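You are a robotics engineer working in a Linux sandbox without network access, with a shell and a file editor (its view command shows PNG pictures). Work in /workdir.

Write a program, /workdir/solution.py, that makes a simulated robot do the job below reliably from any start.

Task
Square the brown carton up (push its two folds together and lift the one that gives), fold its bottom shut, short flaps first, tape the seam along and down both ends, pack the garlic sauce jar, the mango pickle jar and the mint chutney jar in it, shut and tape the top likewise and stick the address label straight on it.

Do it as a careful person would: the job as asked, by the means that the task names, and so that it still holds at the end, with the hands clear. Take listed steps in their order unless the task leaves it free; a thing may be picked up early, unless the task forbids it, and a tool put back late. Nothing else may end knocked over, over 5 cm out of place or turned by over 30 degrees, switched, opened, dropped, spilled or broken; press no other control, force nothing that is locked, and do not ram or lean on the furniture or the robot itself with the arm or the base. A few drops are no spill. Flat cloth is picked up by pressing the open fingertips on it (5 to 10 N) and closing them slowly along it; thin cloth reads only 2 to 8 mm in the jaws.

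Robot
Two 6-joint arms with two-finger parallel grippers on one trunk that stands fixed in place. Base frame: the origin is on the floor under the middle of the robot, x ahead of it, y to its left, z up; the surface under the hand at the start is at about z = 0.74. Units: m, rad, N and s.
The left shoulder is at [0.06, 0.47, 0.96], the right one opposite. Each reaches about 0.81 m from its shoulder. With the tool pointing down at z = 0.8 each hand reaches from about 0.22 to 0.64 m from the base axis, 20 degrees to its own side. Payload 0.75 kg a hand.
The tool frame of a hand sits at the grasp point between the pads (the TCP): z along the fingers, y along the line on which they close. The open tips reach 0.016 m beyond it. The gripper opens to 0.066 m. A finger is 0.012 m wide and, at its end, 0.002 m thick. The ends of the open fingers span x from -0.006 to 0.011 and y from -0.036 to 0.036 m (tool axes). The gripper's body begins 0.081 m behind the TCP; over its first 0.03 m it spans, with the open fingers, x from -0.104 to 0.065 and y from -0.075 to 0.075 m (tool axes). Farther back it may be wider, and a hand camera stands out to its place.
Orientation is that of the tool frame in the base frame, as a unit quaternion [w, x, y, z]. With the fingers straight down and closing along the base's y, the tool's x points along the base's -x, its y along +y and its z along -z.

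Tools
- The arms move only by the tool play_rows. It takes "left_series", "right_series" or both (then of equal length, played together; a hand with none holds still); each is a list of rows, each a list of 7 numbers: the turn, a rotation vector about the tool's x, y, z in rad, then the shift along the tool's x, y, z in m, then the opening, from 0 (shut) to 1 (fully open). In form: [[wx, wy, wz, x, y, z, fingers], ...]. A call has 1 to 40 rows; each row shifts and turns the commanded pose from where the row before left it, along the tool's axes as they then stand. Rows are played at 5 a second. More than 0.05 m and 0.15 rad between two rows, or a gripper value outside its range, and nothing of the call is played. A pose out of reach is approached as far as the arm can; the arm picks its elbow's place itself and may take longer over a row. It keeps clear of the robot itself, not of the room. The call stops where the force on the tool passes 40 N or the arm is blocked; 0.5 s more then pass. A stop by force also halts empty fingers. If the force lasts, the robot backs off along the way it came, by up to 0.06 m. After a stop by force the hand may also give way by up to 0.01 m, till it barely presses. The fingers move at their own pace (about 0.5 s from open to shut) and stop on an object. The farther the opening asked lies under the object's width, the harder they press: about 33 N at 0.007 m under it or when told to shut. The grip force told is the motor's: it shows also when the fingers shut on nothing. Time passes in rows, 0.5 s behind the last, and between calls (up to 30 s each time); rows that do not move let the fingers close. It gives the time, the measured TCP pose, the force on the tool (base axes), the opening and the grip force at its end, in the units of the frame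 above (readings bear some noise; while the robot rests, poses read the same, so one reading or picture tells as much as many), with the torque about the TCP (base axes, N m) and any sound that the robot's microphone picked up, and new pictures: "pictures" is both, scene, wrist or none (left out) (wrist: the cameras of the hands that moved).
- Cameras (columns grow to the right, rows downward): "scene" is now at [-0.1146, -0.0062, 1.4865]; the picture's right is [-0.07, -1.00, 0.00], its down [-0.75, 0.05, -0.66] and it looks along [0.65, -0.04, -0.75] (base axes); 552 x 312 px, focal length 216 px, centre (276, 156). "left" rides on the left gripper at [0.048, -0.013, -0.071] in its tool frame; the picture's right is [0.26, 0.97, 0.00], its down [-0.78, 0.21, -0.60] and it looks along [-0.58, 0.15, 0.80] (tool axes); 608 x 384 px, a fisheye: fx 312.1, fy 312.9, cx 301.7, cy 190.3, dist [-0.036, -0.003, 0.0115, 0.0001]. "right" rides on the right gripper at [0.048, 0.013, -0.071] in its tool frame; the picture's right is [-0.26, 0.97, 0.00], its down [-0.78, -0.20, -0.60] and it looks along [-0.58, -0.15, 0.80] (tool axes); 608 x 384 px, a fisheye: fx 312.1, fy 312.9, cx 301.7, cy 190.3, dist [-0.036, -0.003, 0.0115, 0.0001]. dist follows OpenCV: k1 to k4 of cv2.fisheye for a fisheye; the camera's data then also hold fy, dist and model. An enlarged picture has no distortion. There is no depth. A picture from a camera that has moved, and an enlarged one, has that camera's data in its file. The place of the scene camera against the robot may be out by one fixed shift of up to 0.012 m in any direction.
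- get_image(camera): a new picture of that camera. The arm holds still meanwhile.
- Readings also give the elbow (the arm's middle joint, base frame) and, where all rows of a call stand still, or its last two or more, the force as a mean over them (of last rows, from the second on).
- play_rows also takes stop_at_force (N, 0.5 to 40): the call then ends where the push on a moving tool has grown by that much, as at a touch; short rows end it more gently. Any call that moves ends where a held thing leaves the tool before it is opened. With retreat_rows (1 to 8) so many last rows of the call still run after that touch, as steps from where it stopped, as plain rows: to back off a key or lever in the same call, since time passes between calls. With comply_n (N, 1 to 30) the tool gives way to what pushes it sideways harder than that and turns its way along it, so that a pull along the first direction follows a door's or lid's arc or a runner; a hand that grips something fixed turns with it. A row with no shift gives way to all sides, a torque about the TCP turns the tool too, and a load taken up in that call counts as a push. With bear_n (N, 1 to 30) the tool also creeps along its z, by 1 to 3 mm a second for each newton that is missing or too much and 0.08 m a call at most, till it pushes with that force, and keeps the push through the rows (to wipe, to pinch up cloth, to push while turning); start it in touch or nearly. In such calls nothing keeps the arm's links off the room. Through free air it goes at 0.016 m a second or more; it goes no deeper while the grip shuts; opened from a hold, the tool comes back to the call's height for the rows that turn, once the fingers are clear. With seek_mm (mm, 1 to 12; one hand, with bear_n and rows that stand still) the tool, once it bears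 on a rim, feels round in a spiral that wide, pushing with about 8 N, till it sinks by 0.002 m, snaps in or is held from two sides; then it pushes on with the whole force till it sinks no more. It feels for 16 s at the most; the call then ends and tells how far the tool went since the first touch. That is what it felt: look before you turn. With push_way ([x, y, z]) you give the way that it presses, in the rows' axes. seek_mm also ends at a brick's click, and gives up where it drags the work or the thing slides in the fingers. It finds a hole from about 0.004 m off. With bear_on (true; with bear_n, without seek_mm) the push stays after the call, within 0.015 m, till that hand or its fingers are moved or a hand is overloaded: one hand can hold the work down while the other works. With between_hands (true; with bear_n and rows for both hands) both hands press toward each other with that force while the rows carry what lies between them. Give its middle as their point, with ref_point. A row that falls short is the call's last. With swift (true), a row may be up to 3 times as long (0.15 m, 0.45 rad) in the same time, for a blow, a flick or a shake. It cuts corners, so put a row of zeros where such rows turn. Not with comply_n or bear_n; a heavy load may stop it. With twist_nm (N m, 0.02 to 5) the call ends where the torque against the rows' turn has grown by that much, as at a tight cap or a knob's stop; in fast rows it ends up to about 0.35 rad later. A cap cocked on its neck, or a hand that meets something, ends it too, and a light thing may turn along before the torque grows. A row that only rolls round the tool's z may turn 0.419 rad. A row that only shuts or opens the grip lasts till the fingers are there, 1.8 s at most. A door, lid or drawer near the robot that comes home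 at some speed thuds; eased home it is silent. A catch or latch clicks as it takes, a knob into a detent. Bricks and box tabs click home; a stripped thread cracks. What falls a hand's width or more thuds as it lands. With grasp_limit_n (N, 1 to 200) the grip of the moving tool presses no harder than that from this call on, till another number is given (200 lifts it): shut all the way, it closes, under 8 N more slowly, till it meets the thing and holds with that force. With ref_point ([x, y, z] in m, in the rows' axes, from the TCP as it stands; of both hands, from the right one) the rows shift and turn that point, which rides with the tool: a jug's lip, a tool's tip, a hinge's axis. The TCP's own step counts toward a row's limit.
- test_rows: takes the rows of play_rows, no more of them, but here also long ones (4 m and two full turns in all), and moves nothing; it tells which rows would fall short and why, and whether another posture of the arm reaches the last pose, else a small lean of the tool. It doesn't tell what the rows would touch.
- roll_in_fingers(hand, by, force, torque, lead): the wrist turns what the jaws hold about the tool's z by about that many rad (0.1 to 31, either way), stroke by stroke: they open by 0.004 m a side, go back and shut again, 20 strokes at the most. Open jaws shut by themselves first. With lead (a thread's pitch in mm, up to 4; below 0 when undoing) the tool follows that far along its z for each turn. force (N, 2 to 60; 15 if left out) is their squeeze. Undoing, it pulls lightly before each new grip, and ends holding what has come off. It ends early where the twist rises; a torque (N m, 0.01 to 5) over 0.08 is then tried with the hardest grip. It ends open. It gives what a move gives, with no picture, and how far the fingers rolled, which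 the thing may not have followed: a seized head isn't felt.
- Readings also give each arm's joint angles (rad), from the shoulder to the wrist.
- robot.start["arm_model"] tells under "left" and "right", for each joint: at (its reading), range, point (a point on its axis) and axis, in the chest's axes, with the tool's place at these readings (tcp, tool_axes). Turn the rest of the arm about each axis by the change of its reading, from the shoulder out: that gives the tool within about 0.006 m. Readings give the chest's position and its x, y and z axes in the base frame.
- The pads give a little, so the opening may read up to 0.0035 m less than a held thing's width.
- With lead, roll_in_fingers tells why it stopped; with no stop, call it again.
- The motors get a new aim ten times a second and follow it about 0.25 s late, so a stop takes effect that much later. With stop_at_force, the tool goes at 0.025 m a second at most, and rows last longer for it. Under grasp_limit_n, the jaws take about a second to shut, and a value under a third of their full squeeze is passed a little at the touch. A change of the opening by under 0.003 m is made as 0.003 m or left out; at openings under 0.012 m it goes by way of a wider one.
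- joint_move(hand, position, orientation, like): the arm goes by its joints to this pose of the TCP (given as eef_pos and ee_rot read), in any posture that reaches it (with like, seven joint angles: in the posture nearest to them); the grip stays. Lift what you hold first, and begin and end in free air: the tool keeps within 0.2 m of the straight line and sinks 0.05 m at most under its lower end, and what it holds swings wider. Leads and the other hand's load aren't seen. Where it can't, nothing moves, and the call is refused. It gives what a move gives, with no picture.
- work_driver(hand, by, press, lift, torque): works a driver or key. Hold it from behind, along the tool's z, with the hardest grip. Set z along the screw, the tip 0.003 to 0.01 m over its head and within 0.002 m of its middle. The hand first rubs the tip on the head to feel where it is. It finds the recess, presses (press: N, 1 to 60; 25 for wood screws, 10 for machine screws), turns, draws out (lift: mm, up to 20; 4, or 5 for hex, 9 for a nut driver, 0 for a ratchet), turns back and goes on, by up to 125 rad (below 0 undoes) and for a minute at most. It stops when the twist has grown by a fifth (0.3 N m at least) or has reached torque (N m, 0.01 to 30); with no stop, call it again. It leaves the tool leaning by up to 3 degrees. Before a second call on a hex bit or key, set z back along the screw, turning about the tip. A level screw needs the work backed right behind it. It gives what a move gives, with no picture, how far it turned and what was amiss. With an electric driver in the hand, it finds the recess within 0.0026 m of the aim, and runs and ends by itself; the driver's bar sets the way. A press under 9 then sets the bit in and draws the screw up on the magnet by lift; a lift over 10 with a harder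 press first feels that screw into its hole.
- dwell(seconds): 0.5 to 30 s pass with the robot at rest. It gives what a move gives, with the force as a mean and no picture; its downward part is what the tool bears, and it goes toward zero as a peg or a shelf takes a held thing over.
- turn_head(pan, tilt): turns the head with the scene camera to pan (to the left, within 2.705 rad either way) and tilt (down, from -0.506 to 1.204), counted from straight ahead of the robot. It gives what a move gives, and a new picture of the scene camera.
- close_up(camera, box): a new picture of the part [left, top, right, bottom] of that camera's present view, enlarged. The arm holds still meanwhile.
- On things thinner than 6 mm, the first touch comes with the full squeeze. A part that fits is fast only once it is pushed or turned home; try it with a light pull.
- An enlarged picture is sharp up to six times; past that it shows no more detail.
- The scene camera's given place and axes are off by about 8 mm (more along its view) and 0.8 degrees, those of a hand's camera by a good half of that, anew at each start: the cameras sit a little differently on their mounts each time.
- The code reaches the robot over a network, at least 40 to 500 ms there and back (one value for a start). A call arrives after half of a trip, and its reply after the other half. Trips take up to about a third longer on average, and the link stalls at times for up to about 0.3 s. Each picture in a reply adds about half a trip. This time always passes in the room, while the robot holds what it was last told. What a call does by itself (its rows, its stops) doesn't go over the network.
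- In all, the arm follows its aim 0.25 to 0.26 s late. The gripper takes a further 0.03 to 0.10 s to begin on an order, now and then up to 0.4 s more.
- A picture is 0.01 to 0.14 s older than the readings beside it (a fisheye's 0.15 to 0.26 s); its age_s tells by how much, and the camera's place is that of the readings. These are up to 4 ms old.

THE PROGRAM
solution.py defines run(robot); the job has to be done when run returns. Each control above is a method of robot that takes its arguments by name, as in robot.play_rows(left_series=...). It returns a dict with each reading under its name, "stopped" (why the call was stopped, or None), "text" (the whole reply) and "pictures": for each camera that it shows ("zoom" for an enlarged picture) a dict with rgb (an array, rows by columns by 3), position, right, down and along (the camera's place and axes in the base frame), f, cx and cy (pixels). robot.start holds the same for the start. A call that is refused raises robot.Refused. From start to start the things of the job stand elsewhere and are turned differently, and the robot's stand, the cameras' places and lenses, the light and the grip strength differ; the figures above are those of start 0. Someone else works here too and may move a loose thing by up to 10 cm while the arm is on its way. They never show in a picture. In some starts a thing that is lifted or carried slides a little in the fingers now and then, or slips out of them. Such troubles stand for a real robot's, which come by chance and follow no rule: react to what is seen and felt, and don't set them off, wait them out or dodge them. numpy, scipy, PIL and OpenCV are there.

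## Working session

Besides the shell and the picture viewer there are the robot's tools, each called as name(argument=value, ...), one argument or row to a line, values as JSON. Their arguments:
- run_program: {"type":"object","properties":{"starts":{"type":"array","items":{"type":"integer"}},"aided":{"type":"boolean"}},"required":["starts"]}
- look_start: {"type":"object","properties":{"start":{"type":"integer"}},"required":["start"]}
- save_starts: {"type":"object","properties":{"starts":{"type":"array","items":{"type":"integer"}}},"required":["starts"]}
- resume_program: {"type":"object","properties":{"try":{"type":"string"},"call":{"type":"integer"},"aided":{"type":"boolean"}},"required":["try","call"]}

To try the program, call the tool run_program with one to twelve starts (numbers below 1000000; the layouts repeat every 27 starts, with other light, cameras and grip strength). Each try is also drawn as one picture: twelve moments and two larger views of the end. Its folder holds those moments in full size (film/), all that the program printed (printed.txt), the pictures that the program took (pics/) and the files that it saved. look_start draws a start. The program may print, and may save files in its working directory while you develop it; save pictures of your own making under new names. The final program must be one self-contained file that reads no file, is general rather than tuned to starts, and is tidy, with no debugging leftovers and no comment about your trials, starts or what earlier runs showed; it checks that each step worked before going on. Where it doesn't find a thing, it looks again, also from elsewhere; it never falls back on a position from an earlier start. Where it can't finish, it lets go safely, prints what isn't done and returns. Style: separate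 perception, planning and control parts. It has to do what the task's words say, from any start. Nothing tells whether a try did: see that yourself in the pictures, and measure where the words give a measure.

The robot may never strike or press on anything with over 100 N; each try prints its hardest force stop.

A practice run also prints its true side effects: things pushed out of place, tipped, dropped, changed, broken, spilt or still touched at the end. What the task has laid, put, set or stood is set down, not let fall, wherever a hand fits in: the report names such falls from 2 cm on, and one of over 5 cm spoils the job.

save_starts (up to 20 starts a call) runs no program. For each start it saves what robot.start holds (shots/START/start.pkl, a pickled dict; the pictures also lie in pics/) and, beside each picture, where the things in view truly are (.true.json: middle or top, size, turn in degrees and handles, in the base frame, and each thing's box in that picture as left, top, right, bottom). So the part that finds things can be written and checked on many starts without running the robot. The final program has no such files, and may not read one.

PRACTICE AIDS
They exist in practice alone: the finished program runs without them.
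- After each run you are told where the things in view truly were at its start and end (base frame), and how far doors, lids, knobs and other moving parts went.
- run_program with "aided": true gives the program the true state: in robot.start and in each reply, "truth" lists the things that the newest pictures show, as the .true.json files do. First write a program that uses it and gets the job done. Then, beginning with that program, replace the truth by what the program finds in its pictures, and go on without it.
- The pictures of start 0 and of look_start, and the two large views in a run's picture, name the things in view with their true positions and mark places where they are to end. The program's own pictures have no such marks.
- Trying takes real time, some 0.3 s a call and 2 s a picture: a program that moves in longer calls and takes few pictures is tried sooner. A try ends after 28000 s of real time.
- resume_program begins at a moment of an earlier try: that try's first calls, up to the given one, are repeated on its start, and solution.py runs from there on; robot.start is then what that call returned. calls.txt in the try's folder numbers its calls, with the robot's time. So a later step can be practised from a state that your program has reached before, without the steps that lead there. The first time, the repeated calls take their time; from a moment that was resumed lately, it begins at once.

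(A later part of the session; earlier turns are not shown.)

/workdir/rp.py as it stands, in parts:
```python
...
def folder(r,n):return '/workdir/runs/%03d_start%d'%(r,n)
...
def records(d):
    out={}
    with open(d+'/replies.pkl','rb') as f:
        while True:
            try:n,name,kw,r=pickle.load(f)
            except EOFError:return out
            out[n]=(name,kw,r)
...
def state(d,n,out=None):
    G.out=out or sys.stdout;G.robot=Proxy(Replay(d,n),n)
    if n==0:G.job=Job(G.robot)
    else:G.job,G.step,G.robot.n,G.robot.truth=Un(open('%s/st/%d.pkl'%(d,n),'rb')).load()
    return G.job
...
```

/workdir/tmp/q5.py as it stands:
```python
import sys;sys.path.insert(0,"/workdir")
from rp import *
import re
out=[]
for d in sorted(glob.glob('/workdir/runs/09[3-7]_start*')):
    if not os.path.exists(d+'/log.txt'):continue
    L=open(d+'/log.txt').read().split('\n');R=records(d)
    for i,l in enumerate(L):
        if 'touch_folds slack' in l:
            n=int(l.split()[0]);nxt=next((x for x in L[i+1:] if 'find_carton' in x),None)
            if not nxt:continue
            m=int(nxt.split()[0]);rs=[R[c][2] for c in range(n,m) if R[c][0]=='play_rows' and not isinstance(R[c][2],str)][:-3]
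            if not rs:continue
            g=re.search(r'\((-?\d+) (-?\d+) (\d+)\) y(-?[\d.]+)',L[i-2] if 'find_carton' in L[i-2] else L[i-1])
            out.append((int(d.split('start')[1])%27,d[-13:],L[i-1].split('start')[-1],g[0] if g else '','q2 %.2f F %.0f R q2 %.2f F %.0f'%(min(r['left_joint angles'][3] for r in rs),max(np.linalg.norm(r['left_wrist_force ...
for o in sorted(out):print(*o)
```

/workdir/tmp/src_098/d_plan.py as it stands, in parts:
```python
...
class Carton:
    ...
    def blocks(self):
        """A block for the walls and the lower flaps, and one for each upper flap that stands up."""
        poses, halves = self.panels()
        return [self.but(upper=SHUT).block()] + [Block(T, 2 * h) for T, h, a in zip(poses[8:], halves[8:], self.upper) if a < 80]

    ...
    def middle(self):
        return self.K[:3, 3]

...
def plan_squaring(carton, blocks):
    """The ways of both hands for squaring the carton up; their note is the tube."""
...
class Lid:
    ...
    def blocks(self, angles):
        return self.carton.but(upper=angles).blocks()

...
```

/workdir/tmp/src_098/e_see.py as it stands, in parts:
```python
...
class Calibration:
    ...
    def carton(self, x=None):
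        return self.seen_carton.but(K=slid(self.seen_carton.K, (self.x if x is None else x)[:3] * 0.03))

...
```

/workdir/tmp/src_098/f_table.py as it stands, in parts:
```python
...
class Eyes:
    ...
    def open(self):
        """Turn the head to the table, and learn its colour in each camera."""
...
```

```bash
cd /workdir && cp tmp/solution_096.py solution.py && for s in 1109 1136 1156; do echo "=== $s"; sed -n '/== squaring/,$p' runs/098_start$s/log.txt | grep -v "find_jar\|find_gun\|> recover\|> withdraw" | head -42 | sed 's/ lies up\[0, 0, 0, 0\] lo\[0, 0, 0, 0\]//g' | cut -c1-170; done
```

```text
=== 1109
  81   164 == squaring the carton up
  81   164 > bring SQUARING
  81   164   place [(470 -200 746) y-77.0 sq2 0.3146] [5s]
  81   164   > carry (470 -200 746) y-77.0 sq2
  81   164     > start l:(-0.085,26,-1):0.73 r:(0.0,8,-1):1.00
  89   191     find_carton (472 -200 746) y-78.4 sq2 | TRUE (479 -197 746) y-78.3 z[ 0.98  0.2  -0.  ] sq2  
  89   191 > start l::0.29 r::0.37
  93   201 STOPPED stopped in row 4 (left hand): the force on the tool passed its limit at 40 N (the readings are from after the stop); the commanded pose is now the meas
  95   203 PRINT Trouble in squaring the carton up: stopped in row 4 (left hand): the force on the tool passed its limit at 40 N (the readings are from after the stop)
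 107   213   find_carton (472 -199 746) y-78.4 sq2 | TRUE (480 -196 747) y-77.7 z[0.98 0.21 0.03] sq2  
 107   213 > bring SQUARING
 107   213 > start l::0.29 r::0.38
 116   232 touch_folds slack (-4 0 -5) right z 8.0 miss 0.0 
 125   243 lift_fold (26, 0.046) below 0.0010 
 126   245 STOPPED stopped in row 5 (left hand): the force on the tool passed its limit at 40 N (the readings are from after the stop); the commanded pose is now the meas
 128   247 PRINT Trouble in squaring the carton up: stopped in row 5 (left hand): the force on the tool passed its limit at 40 N (the readings are from after the stop)
 140   257   find_carton (475 -196 746) y-78.8 sq2 | TRUE (480 -192 753) y-78.7 z[0.98 0.2  0.03] sq7  
 140   257 > bring SQUARING
 140   257   place [(470 -200 746) y-77.0 sq2 0.3146] [5s]
 140   257   > carry (470 -200 746) y-77.0 sq2
 140   257     > start l:(-0.085,26,-1):0.73 r:(0.0,8,-1):1.00
 148   283     find_carton (472 -198 746) y-78.2 sq2 | TRUE (477 -194 749) y-77.9 z[0.98 0.21 0.02] sq4  
 148   283 > start l::0.29 r::0.40
 158   300 touch_folds slack (-6 0 -4) right z 7.9 miss 0.0 
 164   307 lift_fold None below 0.0020 
 173   318 find_carton (481 -212 746) y-78.2 sq2 | TRUE (486 -209 753) y-78.2 z[0.98 0.2  0.02] sq7  
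 173   318 > bring SQUARING
 173   318   place [(470 -200 746) y-77.0 sq2 0.3146] [5s]
 173   318   > carry (470 -200 746) y-77.0 sq2
 173   318     > start l:(-0.085,26,-1):0.73 r:(0.0,8,-1):1.00
 181   342     find_carton (472 -202 746) y-77.7 sq2 | TRUE (478 -198 749) y-77.5 z[0.98 0.22 0.02] sq4  
 181   342 > start l::0.31 r::0.28
 190   358 touch_folds slack (-4 0 -5) right z 7.5 miss 0.6 
 197   367 lift_fold None below 0.0030 
 206   377 find_carton (480 -201 746) y-77.8 sq2 | TRUE (484 -198 754) y-77.5 z[0.98 0.22 0.04] sq8  
 206   377 > bring SQUARING
 206   377   place [(470 -200 746) y-77.0 sq2 0.3146] [5s]
 206   377   > carry (470 -200 746) y-77.0 sq2
 206   377     > start l:(-0.085,26,-1):0.73 r:(0.0,8,-1):1.00
 214   402     find_carton (472 -202 746) y-77.9 sq2 | TRUE (478 -198 749) y-77.6 z[0.98 0.22 0.02] sq4  
 214   402 > start l::0.31 r::0.29
 223   417 touch_folds slack (-3 0 -6) right z 6.1 miss 0.6 
=== 1136
  79   144 == squaring the carton up
  79   144 > bring SQUARING
  79   144   place [(470 -200 746) y-77.0 sq2 0.3146] [5s]
  79   144   > carry (470 -200 746) y-77.0 sq2
  79   144     > start l:(-0.085,26,-1):0.73 r:(0.0,8,-1):1.00
  87   167     find_carton (474 -199 746) y-78.1 sq2 | TRUE (481 -196 747) y-77.9 z[0.98 0.21 0.  ] sq2  
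  87   167 > start l::0.28 r::0.37
  96   180 touch_folds slack (-3 0 -3) right z 8.6 miss -0.2 
 105   189 lift_fold (26, 0.046) below 0.0010 
 106   191 STOPPED stopped in row 5 (left hand): the force on the tool passed its limit at 40 N (the readings are from after the stop); the commanded pose is now the meas
 108   193 PRINT Trouble in squaring the carton up: stopped in row 5 (left hand): the force on the tool passed its limit at 40 N (the readings are from after the stop)
 120   201   find_carton (434 -191 803) y-167.0 sq58 | TRUE (485 -190 753) y-78.5 z[0.98 0.2  0.03] sq7  
 120   201 PRINT Trouble in squaring the carton up: the hands find no way round the carton
 127   201   find_carton (434 -191 803) y-167.1 sq58 | TRUE (485 -190 753) y-78.5 z[0.98 0.2  0.03] sq7  
 127   201 PRINT Trouble in squaring the carton up: the hands find no way round the carton
 135   201   find_carton (434 -191 803) y-167.0 sq58 | TRUE (485 -190 753) y-78.5 z[0.98 0.2  0.03] sq7  
 135   201 PRINT Trouble in squaring the carton up: the hands find no way round the carton
 142   201   find_carton (434 -191 803) y-167.0 sq58 | TRUE (485 -190 753) y-78.5 z[0.98 0.2  0.03] sq7  
 142   201 PRINT Trouble in squaring the carton up: the hands find no way round the carton
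 149   201   find_carton (434 -191 803) y-167.0 sq58 | TRUE (485 -190 753) y-78.5 z[0.98 0.2  0.03] sq7  
 149   201 PRINT Trouble in squaring the carton up: the hands find no way round the carton
 156   201   find_carton (434 -191 803) y-167.1 sq58 | TRUE (485 -190 753) y-78.5 z[0.98 0.2  0.03] sq7  
 156   201 PRINT Trouble in squaring the carton up: the hands find no way round the carton
 156   201 > give_up
 156   201 PRINT Not done: squaring the carton up, folding the bottom shut, taping the bottom, turning the carton over, packing the jars, folding the top shut, taping the
=== 1156
  80   174 == squaring the carton up
  80   174 > bring SQUARING
  80   174   place [(455 -170 746) y-77.0 sq2 0.2285] [7s]
  80   174   > carry (455 -170 746) y-77.0 sq2
  80   174     > start l:(-0.085,8,-1):0.83 r:(0.0,8,-1):1.00
  88   203     find_carton (459 -170 746) y-79.2 sq2 | TRUE (460 -171 747) y-78.7 z[0.98 0.2  0.  ] sq2  
  88   203 > start l::0.31 r::0.07
  97   220 touch_folds slack (-5 0 -3) right z 8.4 miss -0.1 
 106   231 lift_fold (26, 0.046) below 0.0010 
 107   233 STOPPED stopped in row 5 (left hand): the force on the tool passed its limit at 40 N (the readings are from after the stop); the commanded pose is now the meas
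 109   235 PRINT Trouble in squaring the carton up: stopped in row 5 (left hand): the force on the tool passed its limit at 40 N (the readings are from after the stop)
 123   245   find_carton (458 -173 746) y-76.7 sq2 | TRUE (456 -169 752) y-76.8 z[0.97 0.23 0.03] sq7  
 123   245 > bring SQUARING
 123   245 > start l::0.31 r::0.29
 133   269 touch_folds slack (-7 -0 -2) right z 9.6 miss 0.9 
 139   277 lift_fold None below 0.0020 
 148   288 find_carton (462 -194 746) y-76.9 sq2 | TRUE (460 -193 752) y-76.7 z[0.97 0.23 0.03] sq6  
 148   288 > bring SQUARING
 148   288   place [(455 -170 746) y-77.0 sq2 0.2281] [6s]
 148   288   > carry (455 -170 746) y-77.0 sq2
 148   288     > start l:(-0.085,16,-1):0.79 r:(0.0,8,-1):1.00
 156   315     find_carton (456 -173 746) y-77.3 sq2 | TRUE (455 -171 749) y-76.9 z[0.97 0.23 0.03] sq4  
 156   315 > start l::0.31 r::0.16
 165   331 touch_folds slack (-8 -0 -5) right z 7.9 miss 0.0 
 173   342 lift_fold None below 0.0030 
 182   352 find_carton (459 -181 746) y-77.5 sq2 | TRUE (458 -179 751) y-77.6 z[0.98 0.22 0.03] sq6  
 182   352 > bring SQUARING
 182   352   place [(455 -170 746) y-77.0 sq2 0.2281] [6s]
 182   352   > carry (455 -170 746) y-77.0 sq2
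 182   352     > start l:(-0.085,16,-1):0.83 r:(0.0,8,-1):1.00
 190   379     find_carton (454 -172 746) y-77.6 sq2 | TRUE (454 -170 749) y-77.2 z[0.97 0.22 0.03] sq4  
 190   379 > start l::0.31 r::0.11
 199   395 touch_folds slack (-7 0 -4) right z 7.5 miss 0.8 
 206   404 lift_fold None below 0.0040 
 216   414 find_carton (453 -187 746) y-76.3 sq2 | TRUE (453 -184 751) y-76.2 z[0.97 0.24 0.02] sq6  
 216   414 > bring SQUARING
 216   414   place [(455 -170 746) y-77.0 sq2 0.2281] [6s]
 216   414   > carry (455 -170 746) y-77.0 sq2
 216   414     > start l:(-0.085,16,-1):0.83 r:(0.0,8,-1):1.00
 224   442     find_carton (457 -171 746) y-77.7 sq2 | TRUE (457 -170 749) y-77.3 z[0.98 0.22 0.03] sq4  
 224   442 > start l::0.31 r::0.18
 233   458 touch_folds slack (-7 -0 -7) right z 5.3 miss 0.0 
```

```bash
cd /workdir && grep -H REALIGN runs/098_*/log.txt | cut -c6-120 | head -30; echo; sed -n '/== taping the bottom/,$p' runs/098_start1112/log.txt | grep -i "gun\|PRINT\|STOP\|grip" | cut -c1-190 | head -60
```

```text
098_start1106/log.txt: 417   861 REALIGN right l(-2 2 -4)->(-2 2 -4) r(1 5 1)->(1 0 0)
098_start1106/log.txt: 497   988 REALIGN left l(-4 1 -3)->(-5 2 -2) r(-4 0 -5)->(-4 0 -5)
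098_start1109/log.txt: 278   519     REALIGN left l(2 4 1)->(-0 2 1) r(1 -2 -2)->(1 -2 -2)
098_start1121/log.txt: 153   269 REALIGN left l(0 -5 -0)->(-0 1 -1) r(-1 -1 -0)->(-1 -1 -0)
098_start1121/log.txt: 300   599     REALIGN right l(-2 4 -3)->(-2 4 -3) r(3 -2 -4)->(-1 -2 -3)
098_start1121/log.txt: 402   763 REALIGN right l(-4 2 -3)->(-4 2 -3) r(3 4 -1)->(-0 1 -1)
098_start1121/log.txt: 507   972     REALIGN left l(2 -3 -4)->(-2 -0 -4) r(-1 -3 -3)->(-1 -3 -3)
098_start1125/log.txt: 162   400 REALIGN left l(-4 0 -3)->(-4 2 -3) r(-2 -0 1)->(-4 0 1)
098_start1128/log.txt: 451   937 REALIGN left l(3 -3 -1)->(-0 0 -1) r(1 -1 3)->(0 -2 2)
098_start1130/log.txt: 121   210 REALIGN right l(0 -1 -1)->(-1 0 -1) r(5 1 1)->(1 -0 -0)
098_start1130/log.txt: 393   713 REALIGN left l(4 -0 3)->(-1 1 1) r(-1 -1 -1)->(-1 -1 -1)
098_start1146/log.txt: 108   232     REALIGN left l(-2 0 4)->(-3 1 1) r(-2 0 -1)->(-2 -0 -1)
098_start1146/log.txt: 150   305 REALIGN right l(1 -1 -1)->(0 -0 -2) r(-1 -3 -4)->(-2 -2 -4)
098_start1146/log.txt: 294   664     REALIGN right l(-2 3 -3)->(-2 3 -3) r(1 1 4)->(-1 -1 -0)
098_start1146/log.txt: 479  1045     REALIGN left l(-6 0 -2)->(-7 3 -2) r(-2 -1 -1)->(-2 -1 -1)
098_start1156/log.txt: 641  1174 REALIGN left l(-5 2 -0)->(-6 3 -1) r(-1 -3 -2)->(-1 -3 -2)

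 190   413 > take_gun
 192   422   find_gun right (423 -533 769) y11.4 moved 0.7 | TRUE (419 -535 769) y9.0 tilt0 
 194   424   find_gun right (423 -533 769) y11.3 moved 0.4 | TRUE (419 -535 769) y9.0 tilt0 
 196   427   grasp right tape gun gap 0.0218 miss (3 -0 1) 
 197   430   STOPPED stopped in row 6 (right hand): the held thing left the tool; the commanded pose is now the measured one
 198   431 PRINT Trouble in taping the bottom: the tape gun has slipped out of the right hand
 207   442   find_gun None (415 -551 769) y8.3 moved 18.6 | TRUE (406 -553 769) y7.0 tilt0 
 208   442 > take_gun
 210   452   find_gun right (411 -550 769) y9.5 moved 3.3 | TRUE (406 -553 769) y7.0 tilt0 
 216   460   find_gun right (411 -551 769) y9.2 moved 0.6 | TRUE (406 -553 769) y7.0 tilt0 
 218   464   grasp right tape gun gap 0.0220 miss (-3 1 -2) 
 222   472   find_grip (-45 -20 -5) beta 49.8 roller-in-hand (124 30 139) | TRUE (-42 -16 -11) beta 50.6 roller-in-hand (125 34 135) 
 277   576 PRINT Trouble in taping the bottom: the gun's roller does not run as it should
 279   579   > lay_gun (411 -551 769)
 282   591     lowered right tape gun off (1 1 3) F [-9.  6. 12.]
 285   595     find_gun right (411 -550 769) y10.5 moved 1.3 | TRUE (407 -551 769) y9.0 tilt0 
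 291   602   find_gun None (415 -550 769) y9.7 moved 3.4 | TRUE (407 -551 769) y9.0 tilt0 
 292   602 > take_gun
 294   612   find_gun right (412 -550 769) y10.9 moved 2.7 | TRUE (407 -551 769) y9.0 tilt0 
 297   616   find_gun right (411 -550 769) y10.6 moved 1.7 | TRUE (407 -551 769) y9.0 tilt0 
 299   619   grasp right tape gun gap 0.0220 miss (1 1 -1) 
 303   627   find_grip (-42 -20 -6) beta 49.8 roller-in-hand (122 31 136) | TRUE (-39 -16 -13) beta 49.8 roller-in-hand (126 35 130) 
 380   779 > lay_gun (411 -550 769)
 381   788   STOPPED stopped in row 40 (right hand): the held thing left the tool; the commanded pose is now the measured one
 382   789 PRINT Trouble in taping the bottom: the tape gun has slipped out of the right hand
 392   799   find_gun None (510 -524 769) y48.3 moved 122.4 | TRUE (503 -526 769) y47.0 tilt0 
 393   799 > take_gun
 393   799 PRINT Trouble in taping the bottom: no hand finds a way to the tape gun
 397   799   find_gun None (510 -523 769) y48.2 moved 0.4 | TRUE (503 -526 769) y47.0 tilt0 
 398   799 > take_gun
 398   799 PRINT Trouble in taping the bottom: no hand finds a way to the tape gun
 402   799   find_gun None (510 -523 769) y48.2 moved 0.1 | TRUE (503 -526 769) y47.0 tilt0 
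 403   799 > take_gun
 403   799 PRINT Trouble in taping the bottom: no hand finds a way to the tape gun
 407   799   find_gun None (510 -524 769) y48.2 moved 0.0 | TRUE (503 -526 769) y47.0 tilt0 
 408   799 > take_gun
 408   799 PRINT Trouble in taping the bottom: no hand finds a way to the tape gun
 408   799   > take_gun
 408   799   PRINT Trouble in letting go: no hand finds a way to the tape gun
 408   799 PRINT Not done: taping the bottom, turning the carton over, packing the jars, folding the top shut, taping the top, sticking the label on
 408   799 stop
```

```bash
cd /workdir && cat > tmp/q2.py <<'E'
import sys;sys.path.insert(0,"/workdir")
from rp import *
np.set_printoptions(linewidth=200,suppress=True)
for s,st,rng in ((1109,89,list(range(90,96))+list(range(122,129))),(1136,87,range(100,109)),(1156,88,range(102,110))):
    d=folder(98,s);R=records(d);job=state(d,st,open('/dev/null','w'));t=job.table;l,r=plan_squaring(t.carton,t.blocks());tube=l.note
    print(s,'shift',tube.shift,'aside %.3f'%((tube.T[:3,3]-t.carton.middle())@t.carton.K[:3,2]),'q2',np.round([q[2] for q in l.path],2),'q4',np.round([q[4] for q in l.path],2))
    for n in rng:
        name,kw,r=R[n]
        if isinstance(r,str) or 'left_eef_pos' not in r: continue
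        print(n,name,len(kw.get('left_series',kw.get('right_series',[]))),np.round(np.array(r['left_eef_pos'])*1000),r['left_wrist_force'],r['left_joint angles'],np.round(np.array(r['right_eef_pos'])*1000),r['right_wrist_force'],(r['stopped'] or '')[:30])
E
python3 tmp/q2.py; python3 tmp/q5.py 2>/dev/null >/dev/null; sed -i 's/09\[3-7\]_start/098_start/' tmp/q5.py; python3 tmp/q5.py | awk '{c[$2]++; if(c[$2]<4)print}'
```

```text
1109 shift 0.08 aside -0.032 q2 [0.81 1.03 0.93 1.04 1.05 1.01 0.99 1.14 1.2  1.25 1.27 1.24 1.19 1.15 1.13 1.09 1.23 1.26] q4 [1.36 0.96 0.99 0.91 0.82 0.69 0.52 0.41 0.4  0.4  0.47 0.41 0.37 0.37 0.39 0.41 0.38 0.58]
90 play_rows 16 [407. -12. 924.] [-16.8, 21.6, -4.1] [0.922, 0.785, 0.0, 0.819, 0.079, 1.335, -0.475] [ 485. -366.  939.] [-13.3, -0.6, 0.8] 
92 play_rows 4 [405. -12. 774.] [4.9, -5.3, 4.3] [0.922, 0.939, 0.0, 1.042, 0.099, 0.962, -0.525] [ 484. -367.  788.] [3.6, -0.7, 4.7] 
93 play_rows 4 [405. -11. 756.] [-7.9, 10.8, -0.4] [0.922, 0.977, 0.0, 1.028, 0.101, 0.946, -0.522] [ 483. -368.  770.] [-3.4, 0.4, 2.6] stopped in row 4 (left hand): 
94 joint_move 0 [405. -11. 756.] [-2.4, 3.8, 8.0] [0.922, 0.977, 0.0, 1.028, 0.099, 0.946, -0.522] [ 483. -368.  770.] [5.2, -0.5, 2.7] 
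95 joint_move 0 [405. -11. 756.] [-1.8, 3.4, 8.3] [0.922, 0.977, 0.0, 1.028, 0.099, 0.946, -0.522] [ 483. -368.  769.] [-0.2, 0.1, 7.4] 
122 play_rows 2 [422. -28. 757.] [4.0, 2.7, 2.9] [0.923, 1.094, 0.0, 0.789, 0.07, 1.075, -0.494] [ 484. -352.  795.] [13.7, -19.5, -7.4] 
123 play_rows 2 [422. -28. 756.] [3.6, 3.5, 3.8] [0.922, 1.094, 0.0, 0.789, 0.07, 1.077, -0.496] [ 484. -349.  804.] [14.2, -23.3, -5.9] 
124 play_rows 2 [422. -27. 756.] [2.5, 4.5, 3.4] [0.922, 1.094, 0.0, 0.789, 0.068, 1.079, -0.496] [ 483. -346.  814.] [1.5, -25.7, -4.1] 
125 play_rows 3 [422. -27. 756.] [1.6, 5.1, 3.2] [0.922, 1.094, 0.0, 0.791, 0.068, 1.079, -0.49] [ 484. -340.  831.] [1.2, -22.7, -0.8] 
126 play_rows 5 [418. -24. 761.] [-17.9, 25.6, 2.5] [0.916, 1.049, 0.0, 0.869, 0.099, 1.031, -0.515] [ 479. -331.  856.] [5.0, -1.3, 3.1] stopped in row 5 (left hand): 
127 joint_move 0 [418. -22. 757.] [-8.4, 11.7, 5.5] [0.915, 1.054, 0.0, 0.871, 0.096, 1.033, -0.513] [ 479. -332.  856.] [5.0, -1.7, 3.9] 
128 joint_move 0 [418. -22. 757.] [-8.7, 11.7, 5.1] [0.915, 1.054, 0.0, 0.871, 0.096, 1.033, -0.513] [ 479. -333.  854.] [0.4, -0.7, 4.9] 
1136 shift 0.08 aside -0.032 q2 [0.81 1.03 0.93 1.04 1.05 1.01 0.99 1.14 1.2  1.25 1.27 1.24 1.19 1.15 1.13 1.09 1.23 1.26] q4 [1.35 0.96 0.99 0.91 0.82 0.69 0.52 0.4  0.4  0.4  0.46 0.41 0.37 0.37 0.38 0.4  0.38 0.58]
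100 play_rows 2 [422. -32. 757.] [5.0, -0.8, 0.7] [0.925, 1.103, 0.0, 0.771, 0.077, 1.079, -0.489] [ 485. -357.  787.] [18.1, -12.9, -7.1] 
101 play_rows 2 [422. -31. 757.] [5.9, 1.0, 0.5] [0.923, 1.103, 0.0, 0.773, 0.075, 1.08, -0.489] [ 485. -356.  792.] [17.4, -16.7, -5.2] 
102 play_rows 2 [422. -30. 756.] [3.3, 2.5, 2.9] [0.923, 1.103, 0.0, 0.773, 0.073, 1.084, -0.489] [ 486. -353.  797.] [16.8, -20.9, -4.1] 
103 play_rows 2 [422. -30. 757.] [4.3, 2.3, 3.6] [0.922, 1.101, 0.0, 0.773, 0.073, 1.084, -0.49] [ 486. -351.  805.] [12.4, -24.0, -5.1] 
104 play_rows 2 [422. -29. 757.] [3.9, 3.3, 2.9] [0.922, 1.101, 0.0, 0.773, 0.073, 1.086, -0.49] [ 485. -348.  815.] [4.4, -26.1, -3.2] 
105 play_rows 3 [423. -29. 756.] [2.6, 4.1, 1.7] [0.922, 1.101, 0.0, 0.775, 0.073, 1.086, -0.485] [ 486. -341.  831.] [0.7, -25.3, -0.8] 
106 play_rows 5 [420. -25. 761.] [-15.4, 21.8, 2.5] [0.913, 1.059, 0.0, 0.845, 0.099, 1.049, -0.515] [ 480. -331.  855.] [-0.2, -2.3, 2.2] stopped in row 5 (left hand): 
107 joint_move 0 [420. -22. 756.] [6.9, -8.6, 7.1] [0.911, 1.065, 0.0, 0.848, 0.098, 1.051, -0.517] [ 480. -331.  854.] [0.8, -2.1, 2.4] 
108 joint_move 0 [420. -22. 756.] [7.1, -8.7, 8.6] [0.911, 1.065, 0.0, 0.848, 0.099, 1.051, -0.517] [ 480. -333.  852.] [-1.7, -1.7, 3.2] 
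1156 shift 0.08 aside 0.032 q2 [0.79 1.01 0.92 1.03 1.04 0.99 0.98 1.12 1.17 1.22 1.24 1.21 1.16 1.13 1.1  1.07 1.2  1.22] q4 [1.38 0.98 1.01 0.94 0.87 0.75 0.61 0.53 0.53 0.52 0.56 0.52 0.48 0.48 0.49 0.51 0.49 0.68]
102 play_rows 2 [470.  11. 757.] [3.5, 3.2, 1.5] [0.815, 1.105, 0.0, 0.763, 0.089, 1.107, -0.62] [ 518. -313.  782.] [7.5, -14.4, -7.3] 
103 play_rows 2 [470.  12. 757.] [3.4, 5.2, 1.9] [0.815, 1.105, 0.0, 0.764, 0.087, 1.108, -0.62] [ 520. -311.  787.] [3.3, -17.0, -7.8] 
104 play_rows 2 [470.  13. 757.] [2.7, 5.8, 2.1] [0.815, 1.105, 0.0, 0.764, 0.086, 1.11, -0.621] [ 523. -308.  798.] [2.1, -20.4, -6.6] 
105 play_rows 2 [470.  13. 757.] [1.8, 5.2, 2.2] [0.813, 1.105, 0.0, 0.764, 0.086, 1.112, -0.621] [ 524. -304.  809.] [2.2, -20.6, -3.4] 
106 play_rows 3 [470.  13. 757.] [2.2, 6.6, 2.8] [0.813, 1.105, 0.0, 0.764, 0.086, 1.112, -0.623] [ 524. -299.  824.] [1.9, -20.1, -1.0] 
107 play_rows 5 [461.  14. 759.] [-16.3, 19.2, 2.5] [0.808, 1.049, 0.0, 0.873, 0.14, 1.047, -0.668] [ 517. -292.  852.] [3.4, -1.3, 2.2] stopped in row 5 (left hand): 
108 joint_move 0 [461.  16. 757.] [4.6, -4.1, 7.8] [0.808, 1.056, 0.0, 0.867, 0.136, 1.052, -0.668] [ 517. -292.  852.] [3.8, -0.6, 2.9] 
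109 joint_move 0 [461.  16. 757.] [2.5, -2.1, 8.8] [0.808, 1.056, 0.0, 0.867, 0.136, 1.052, -0.668] [ 517. -294.  850.] [0.5, -0.3, 3.7] 
1 098_start1108  l::0.37 r::0.93 (485 -141 746) y-79.6 q2 0.88 F 25 R q2 1.31 F 20 sq86 
2 098_start1109  l::0.29 r::0.38  q2 0.79 F 31 R q2 1.74 F 28 sq2 STOP
2 098_start1109  l::0.29 r::0.40 (472 -198 746) y-78.2 q2 0.80 F 5 R q2 1.75 F 22 sq2 
2 098_start1109  l::0.31 r::0.27 (471 -202 746) y-77.6 q2 0.76 F 18 R q2 1.74 F 20 sq60 
2 098_start1136  l::0.28 r::0.37 (474 -199 746) y-78.1 q2 0.77 F 29 R q2 1.72 F 27 sq58 STOP
4 098_start1138  l::0.22 r::0.18 (444 -158 746) y-78.4 q2 0.81 F 26 R q2 1.44 F 22 sq89 
5 098_start1112  l::0.33 r::0.93 (459 -160 746) y-87.5 q2 0.96 F 25 R q2 1.75 F 28 sq84 
12 098_start1146  l::0.44 r::1.00 (471 -153 746) y-85.1 q2 0.85 F 30 R q2 1.54 F 22 sq85 
14 098_start1121  l::0.34 r::0.36  q2 0.68 F 19 R q2 1.40 F 26 sq2 
14 098_start1121  l::0.44 r::0.59 (462 -159 746) y-77.6 q2 1.01 F 26 R q2 1.53 F 24 sq87 
18 098_start1125  l::0.11 r::0.32 (440 -211 746) y-81.4 q2 0.68 F 32 R q2 1.72 F 28 sq87 
21 098_start1128  l::0.25 r::0.54  q2 0.81 F 24 R q2 1.15 F 30 sq83 
22 098_start1156  l::0.25 r::0.17 (453 -170 746) y-77.1 q2 0.90 F 26 R q2 1.49 F 19 sq2 
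22 098_start1156  l::0.28 r::0.18 (454 -171 746) y-77.0 q2 0.89 F 25 R q2 1.46 F 21 sq2 
22 098_start1156  l::0.28 r::0.23 (455 -170 746) y-76.8 q2 0.90 F 28 R q2 1.46 F 20 sq2 
23 098_start1130  l::0.31 r::0.66 (484 -112 746) y-81.9 q2 0.95 F 27 R q2 1.16 F 23 sq87 
26 098_start1106  l::0.22 r::0.50 (424 -195 746) y-76.6 q2 0.93 F 22 R q2 1.81 F 34 sq85 
```

```bash
cd /workdir && cat src/a_geometry.py | sed -n 126,219p; grep -n "def search_carton" -A62 src/e_see.py
```

```text
# ======================================================================
# Arm model
# ======================================================================

SHOULDER = {"left": np.array([0.06, 0.47, 0.96]), "right": np.array([0.06, -0.47, 0.96])}
MIRROR = {"left": -1.0, "right": 1.0}
UPPER_ARM, FOREARM, HAND_LENGTH, ELBOW_SET = 0.3059, 0.300, 0.1997, np.arctan2(0.06, 0.3)
JOINT_LOW = np.array([-3.054, -1.815, 0.035, -3.054, -1.8326, -3.054])
JOINT_HIGH = np.array([3.054, 1.2217, 3.106, 3.054, 2.199, 3.054])
JOINT_STIFFNESS = np.array([300.0, 350.0, 380.0, 90.0, 90.0, 15.0])
JAW = 0.066
TIP = 0.016


def _rz(a):
    c, s = np.cos(a), np.sin(a)
    return np.array([[c, -s, 0], [s, c, 0], [0, 0, 1]])


def _ry(a):
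    c, s = np.cos(a), np.sin(a)
    return np.array([[c, 0, s], [0, 1, 0], [-s, 0, c]])


def links(hand, q):
    """Elbow, wrist and tool pose at the joint angles q."""
    m = MIRROR[hand]
    waist = _rz(m * q[0])
    elbow = SHOULDER[hand] + waist @ _ry(q[1] + ELBOW_SET)[:, 2] * UPPER_ARM
    fore = waist @ _ry(q[1] + q[2])
    wrist = elbow + fore[:, 2] * FOREARM
    R = fore @ _rz(m * q[3]) @ _ry(q[4]) @ _rz(m * q[5])
    return elbow, wrist, pose(wrist + R[:, 2] * HAND_LENGTH, R)


def forward(hand, q):
    return links(hand, q)[2]


def postures(hand, T):
    """The joint angles that reach a pose: wrist bent forward first, then backward."""
    m = MIRROR[hand]
    d = T[:3, 3] - T[:3, 2] * HAND_LENGTH - SHOULDER[hand]
    reach = np.linalg.norm(d)
    if not 0.12 < reach < UPPER_ARM + FOREARM - 0.002:
        return []
    waist, pitch = np.arctan2(d[1], d[0]), np.arctan2(np.hypot(d[0], d[1]), d[2])
    upper = pitch - np.arccos((UPPER_ARM**2 + reach**2 - FOREARM**2) / (2 * UPPER_ARM * reach))
    fore = pitch + np.arccos((FOREARM**2 + reach**2 - UPPER_ARM**2) / (2 * FOREARM * reach))
    M = (_rz(waist) @ _ry(fore)).T @ T[:3, :3]
    return [np.array([m * waist, upper - ELBOW_SET, fore - upper + ELBOW_SET,
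                      m * np.arctan2(s * M[1, 2], s * M[0, 2]), s * np.arccos(np.clip(M[2, 2], -1, 1)),
                      m * np.arctan2(s * M[2, 1], -s * M[2, 0])]) for s in (1, -1)]


def inverse(hand, T, near):
    """The joint angles for a pose that follow on from the angles near, or None."""
    found = postures(hand, T)
    for q in found:
        q[[3, 5]] += 2 * np.pi * np.round((near - q)[[3, 5]] / (2 * np.pi))
    return min(found, key=lambda q: np.abs(q - near).sum(), default=None)


def drawn_in(hand, T, most=0.02):
    """A pose that is just out of reach, drawn toward the shoulder till it is in reach."""
    d = T[:3, 3] - T[:3, 2] * HAND_LENGTH - SHOULDER[hand]
    return shifted(T, -unit(d) * np.clip(np.linalg.norm(d) - (UPPER_ARM + FOREARM - 0.003), 0, most))


def within_limits(q, margin=0.09):
    return q is not None and (q > JOINT_LOW + margin).all() and (q < JOINT_HIGH - margin).all()


def joint_lag(hand, q):
    """How far the soft joints rest from their command: the sag, and half the friction band."""
    m = MIRROR[hand]
    elbow, wrist, T = links(hand, q)
    out = _rz(m * q[0])[:, 0]
    upper, fore, tool = (elbow - SHOULDER[hand]) @ out, (wrist - elbow) @ out, T[:3, 2] @ out
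    frame = _rz(m * q[0]) @ _ry(q[1] + q[2])
    weight = np.cross(T[:3, 2], -Z)
    sag = [0.0, 2 + 66 * upper + 42 * fore + 4 * tool, 4.0,
           6 * m * weight @ frame[:, 2], 6 * weight @ (frame @ _rz(m * q[3]))[:, 1], 0.0]
    band = [3.0, 10.4 + 28 * upper + 15.7 * fore, 7.5, 3.3, 4.6, 3.4]
    return np.array(sag) * 1e-3, np.array(band) * 1e-3


def jacobian(hand, q, spot=(0, 0, 0)):
    """How a spot of the tool shifts (first three rows) and the tool turns with each joint."""
    T, columns = forward(hand, q), []
    for d in np.eye(6) * 1e-5:
        U = forward(hand, q + d)
        columns.append(np.r_[apply(U, spot) - apply(T, spot), rot_log(U[:3, :3] @ T[:3, :3].T)])
    return np.column_stack(columns) / 1e-5
383:def search_carton(view, carton, within, turns):
384-    """Where a carton of this shape fills the brown of a view best, and how well."""
385-    K, score = search(view, view.like(BROWN, 0.22), carton.but(K=np.eye(4)).corners(), carton.K, turns, within)
386-    return carton.but(K=K), score
387-
388-
389-def fit_carton(view, carton, off=0.02):
390-    """The carton whose outline matches the view, from one that is this far off; also the share of the outline that is found."""
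391-    def state(x):
392-        flaps = {} if len(x) == 4 else dict(lower=carton.lower + 2 * x[4:8] * (min(carton.lower) < 45),
393-                                            upper=carton.upper + 4 * x[8:] * (not carton.taped()))
394-        return carton.but(K=slid(carton.K, x[:3] * [0.02, 0.02, 0.2]), square=carton.square + 8 * x[3] * (carton.square != FLAT), **flaps).rested()
395-
396-    sight = Sight(view, Boxes(carton.panels()[1]), view.brown)
397-    fit = Fit([sight], lambda x: (state(x).panels()[0], view.T), 12 if carton.stands() else 4, narrowing(view, carton.middle(), off))
398-    return state(fit.x).but(lower=carton.lower), fit.share
399-
400-
401-def find_flaps(view, carton):
402-    """The carton with its upper flaps where the corrugation shows on their ends. Where none shows, an end is turned away or hidden."""
403-    grain = np.sqrt(np.maximum(cv2.cornerMinEigenVal(np.log(np.exp(view.light) + 12), 5), 0))
404-    ridges = np.tanh(cv2.morphologyEx(grain, cv2.MORPH_TOPHAT, np.ones((13, 13), np.uint8)) / 0.12)
405-    end = np.linspace([-0.9, 0, 1], [0.9, 0, 1], 30)
406-
407-    def support(side, angle):
408-        poses, halves = carton.folded(side, angle).panels()
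409-        points = apply(poses[8 + side], end * halves[8 + side])
410-        rays, others = points - view.T[:3, 3], np.arange(12) != 8 + side
411-        lengths, pixels = np.linalg.norm(rays, axis=1), view.project(points)
412-        rays /= lengths[:, None]
413-        seen = view.inside(pixels) & (first_hit(view.T[:3, 3], rays, poses[others], halves[others]) > lengths)
414-        facing = -rays @ poses[8 + side, :3, 2]
415-        score = (view.sample(ridges, pixels) * (facing > 0.05) - 0.35 * np.clip(facing / 0.3, 0.4 * (facing > 0.05), 1)) * seen
416-        return score.mean() - 0.002 * abs(angle - expected[side])
417-
418-    expected = carton.upper
419-    for side in (NEAR, FAR, LEFT, RIGHT) * 2:
420-        carton = carton.folded(side, max(np.arange(-8, 91, 2.0), key=lambda angle: support(side, angle)))
421-    return carton
422-
423-
424-def match_carton(view, carton):
425-    """The carton that matches a view, with its upper flaps if it stands, and the share of its outline that is found."""
426-    carton, share = fit_carton(view, carton)
427-    if carton.stands():
428-        return fit_carton(view, carton if carton.taped() else find_flaps(view, carton), 0.008)
429-    return fit_carton(view, carton.but(square=FLAT).rested(), 0.008) if carton.square < 8 else (carton, share)
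430-
431-
432-# ======================================================================
433-# Perception: calibration
434-# ======================================================================
435-
436-POSE_SPREAD = np.array([0.02, 0.02, 0.02, 0.05, 0.05, 0.05])
437-ARM_SPREAD = np.array([0.017, 0.017, 0.017, 0.05, 0.05, 0.05, 0.004, 0.004, 0.004, 0.006, 0.006, 0.006])
438-SCENE_SPREAD = np.array([0.009, 0.009, 0.009, 0.011, 0.011, 0.011])
439-
440-
441-def locate_camera(view, carton, off):
442-    """The camera's pose from the carton's outline, and the matrix that weighs errors in it; None if the outline is not found."""
443-    (poses, halves), T = carton.panels(), view.T
444-    card = view.brown[(silhouette(view, carton.corners(), np.eye(4)) > 0) & (view.brown > 0.4)]
445-    mask = view.brown / np.percentile(np.r_[card, 1.0], 30)
```

```bash
cd /workdir; ls; wc -l src/*.py; diff -q solution.py tmp/solution_096.py; diff -r src tmp/src_097 | head -150
```

```text
__pycache__
build
build.py
cfg.json
dev.py
dry.py
fake.py
film.sh
last.sh
lib.py
mont.py
pics
rp.py
runs
shots
solution.py
src
start0
tmp
wrap.py
   219 src/a_geometry.py
   279 src/b_control.py
   144 src/c_space.py
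   775 src/d_plan.py
   505 src/e_see.py
   223 src/f_table.py
   703 src/g_job.py
  2848 total
diff -r src/b_control.py tmp/src_097/b_control.py
110,116d109
<     def realign(self, hand):
<         """Rows add up, and the robot's own aim drifts from their sum. Tell it anew if a hand in free air is off its aim."""
<         arm = self.arm[hand]
<         if np.linalg.norm(self.miss(hand)) > 0.0045:
<             with contextlib.suppress(self.robot.Refused):
<                 self.send(hand, arm.command, arm.aim - arm.zero)
< 
diff -r src/d_plan.py tmp/src_097/d_plan.py
302,303d301
<         for way in itertools.chain(*pairs[-1]):  # The squeeze and the friction of a stretched arm add up to a stop by force.
<             way.merit = min(way.merit, (min(q[2] for q in way.path[1:-1]) - STRETCHED) ** 2 * 3)
314c312
<         for aside, slant, flip in itertools.product((0.0, -0.085, 0.085) if flat else (0.0,), (8, 16, 26), (1, -1)):
---
>         for aside, slant, flip in itertools.product((0.0, -0.085, 0.085) if flat else (0.0,), (8, 16), (1, -1)):
diff -r src/g_job.py tmp/src_097/g_job.py
51,54c51
<         goals = {h: postures(h, HOME[h])[0] for h in hands or HANDS if self.away(h)}
<         self.go(**goals)
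<         for hand in () if hands else goals:
<             self.arms.realign(hand)
---
>         self.go(**{h: postures(h, HOME[h])[0] for h in hands or HANDS if self.away(h)})
270,274c267,274
<         for step in (self.let_go, self.return_gun, self.let_go):
<             try:
<                 step()
<             except self.mishaps as trouble:
<                 print(f"Trouble in letting go: {trouble}")
---
>         try:
>             self.let_go()
>             if self.gun_place is not None and apart(self.table.gun, self.gun_place)[0] > 0.03:
>                 self.take_gun()
>                 self.lay_gun(self.gun_place)
>                 self.home()
>         except self.mishaps as trouble:
>             print(f"Trouble in letting go: {trouble}")
592,598d591
<     def return_gun(self):
<         """Lay the gun where it belongs, if it is not there."""
<         if self.gun_place is not None and not any(self.arms.held()) and not alike(self.table.gun, self.gun_place, 2.5):
<             self.take_gun()
<             self.lay_gun(self.gun_place)
<             self.home()
< 
653,654c646,649
<         if last:
<             self.return_gun()
---
>         if last and not alike(table.gun, self.gun_place, 2.5):
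>             self.take_gun()
>             self.lay_gun(self.gun_place)
>             self.home()
```

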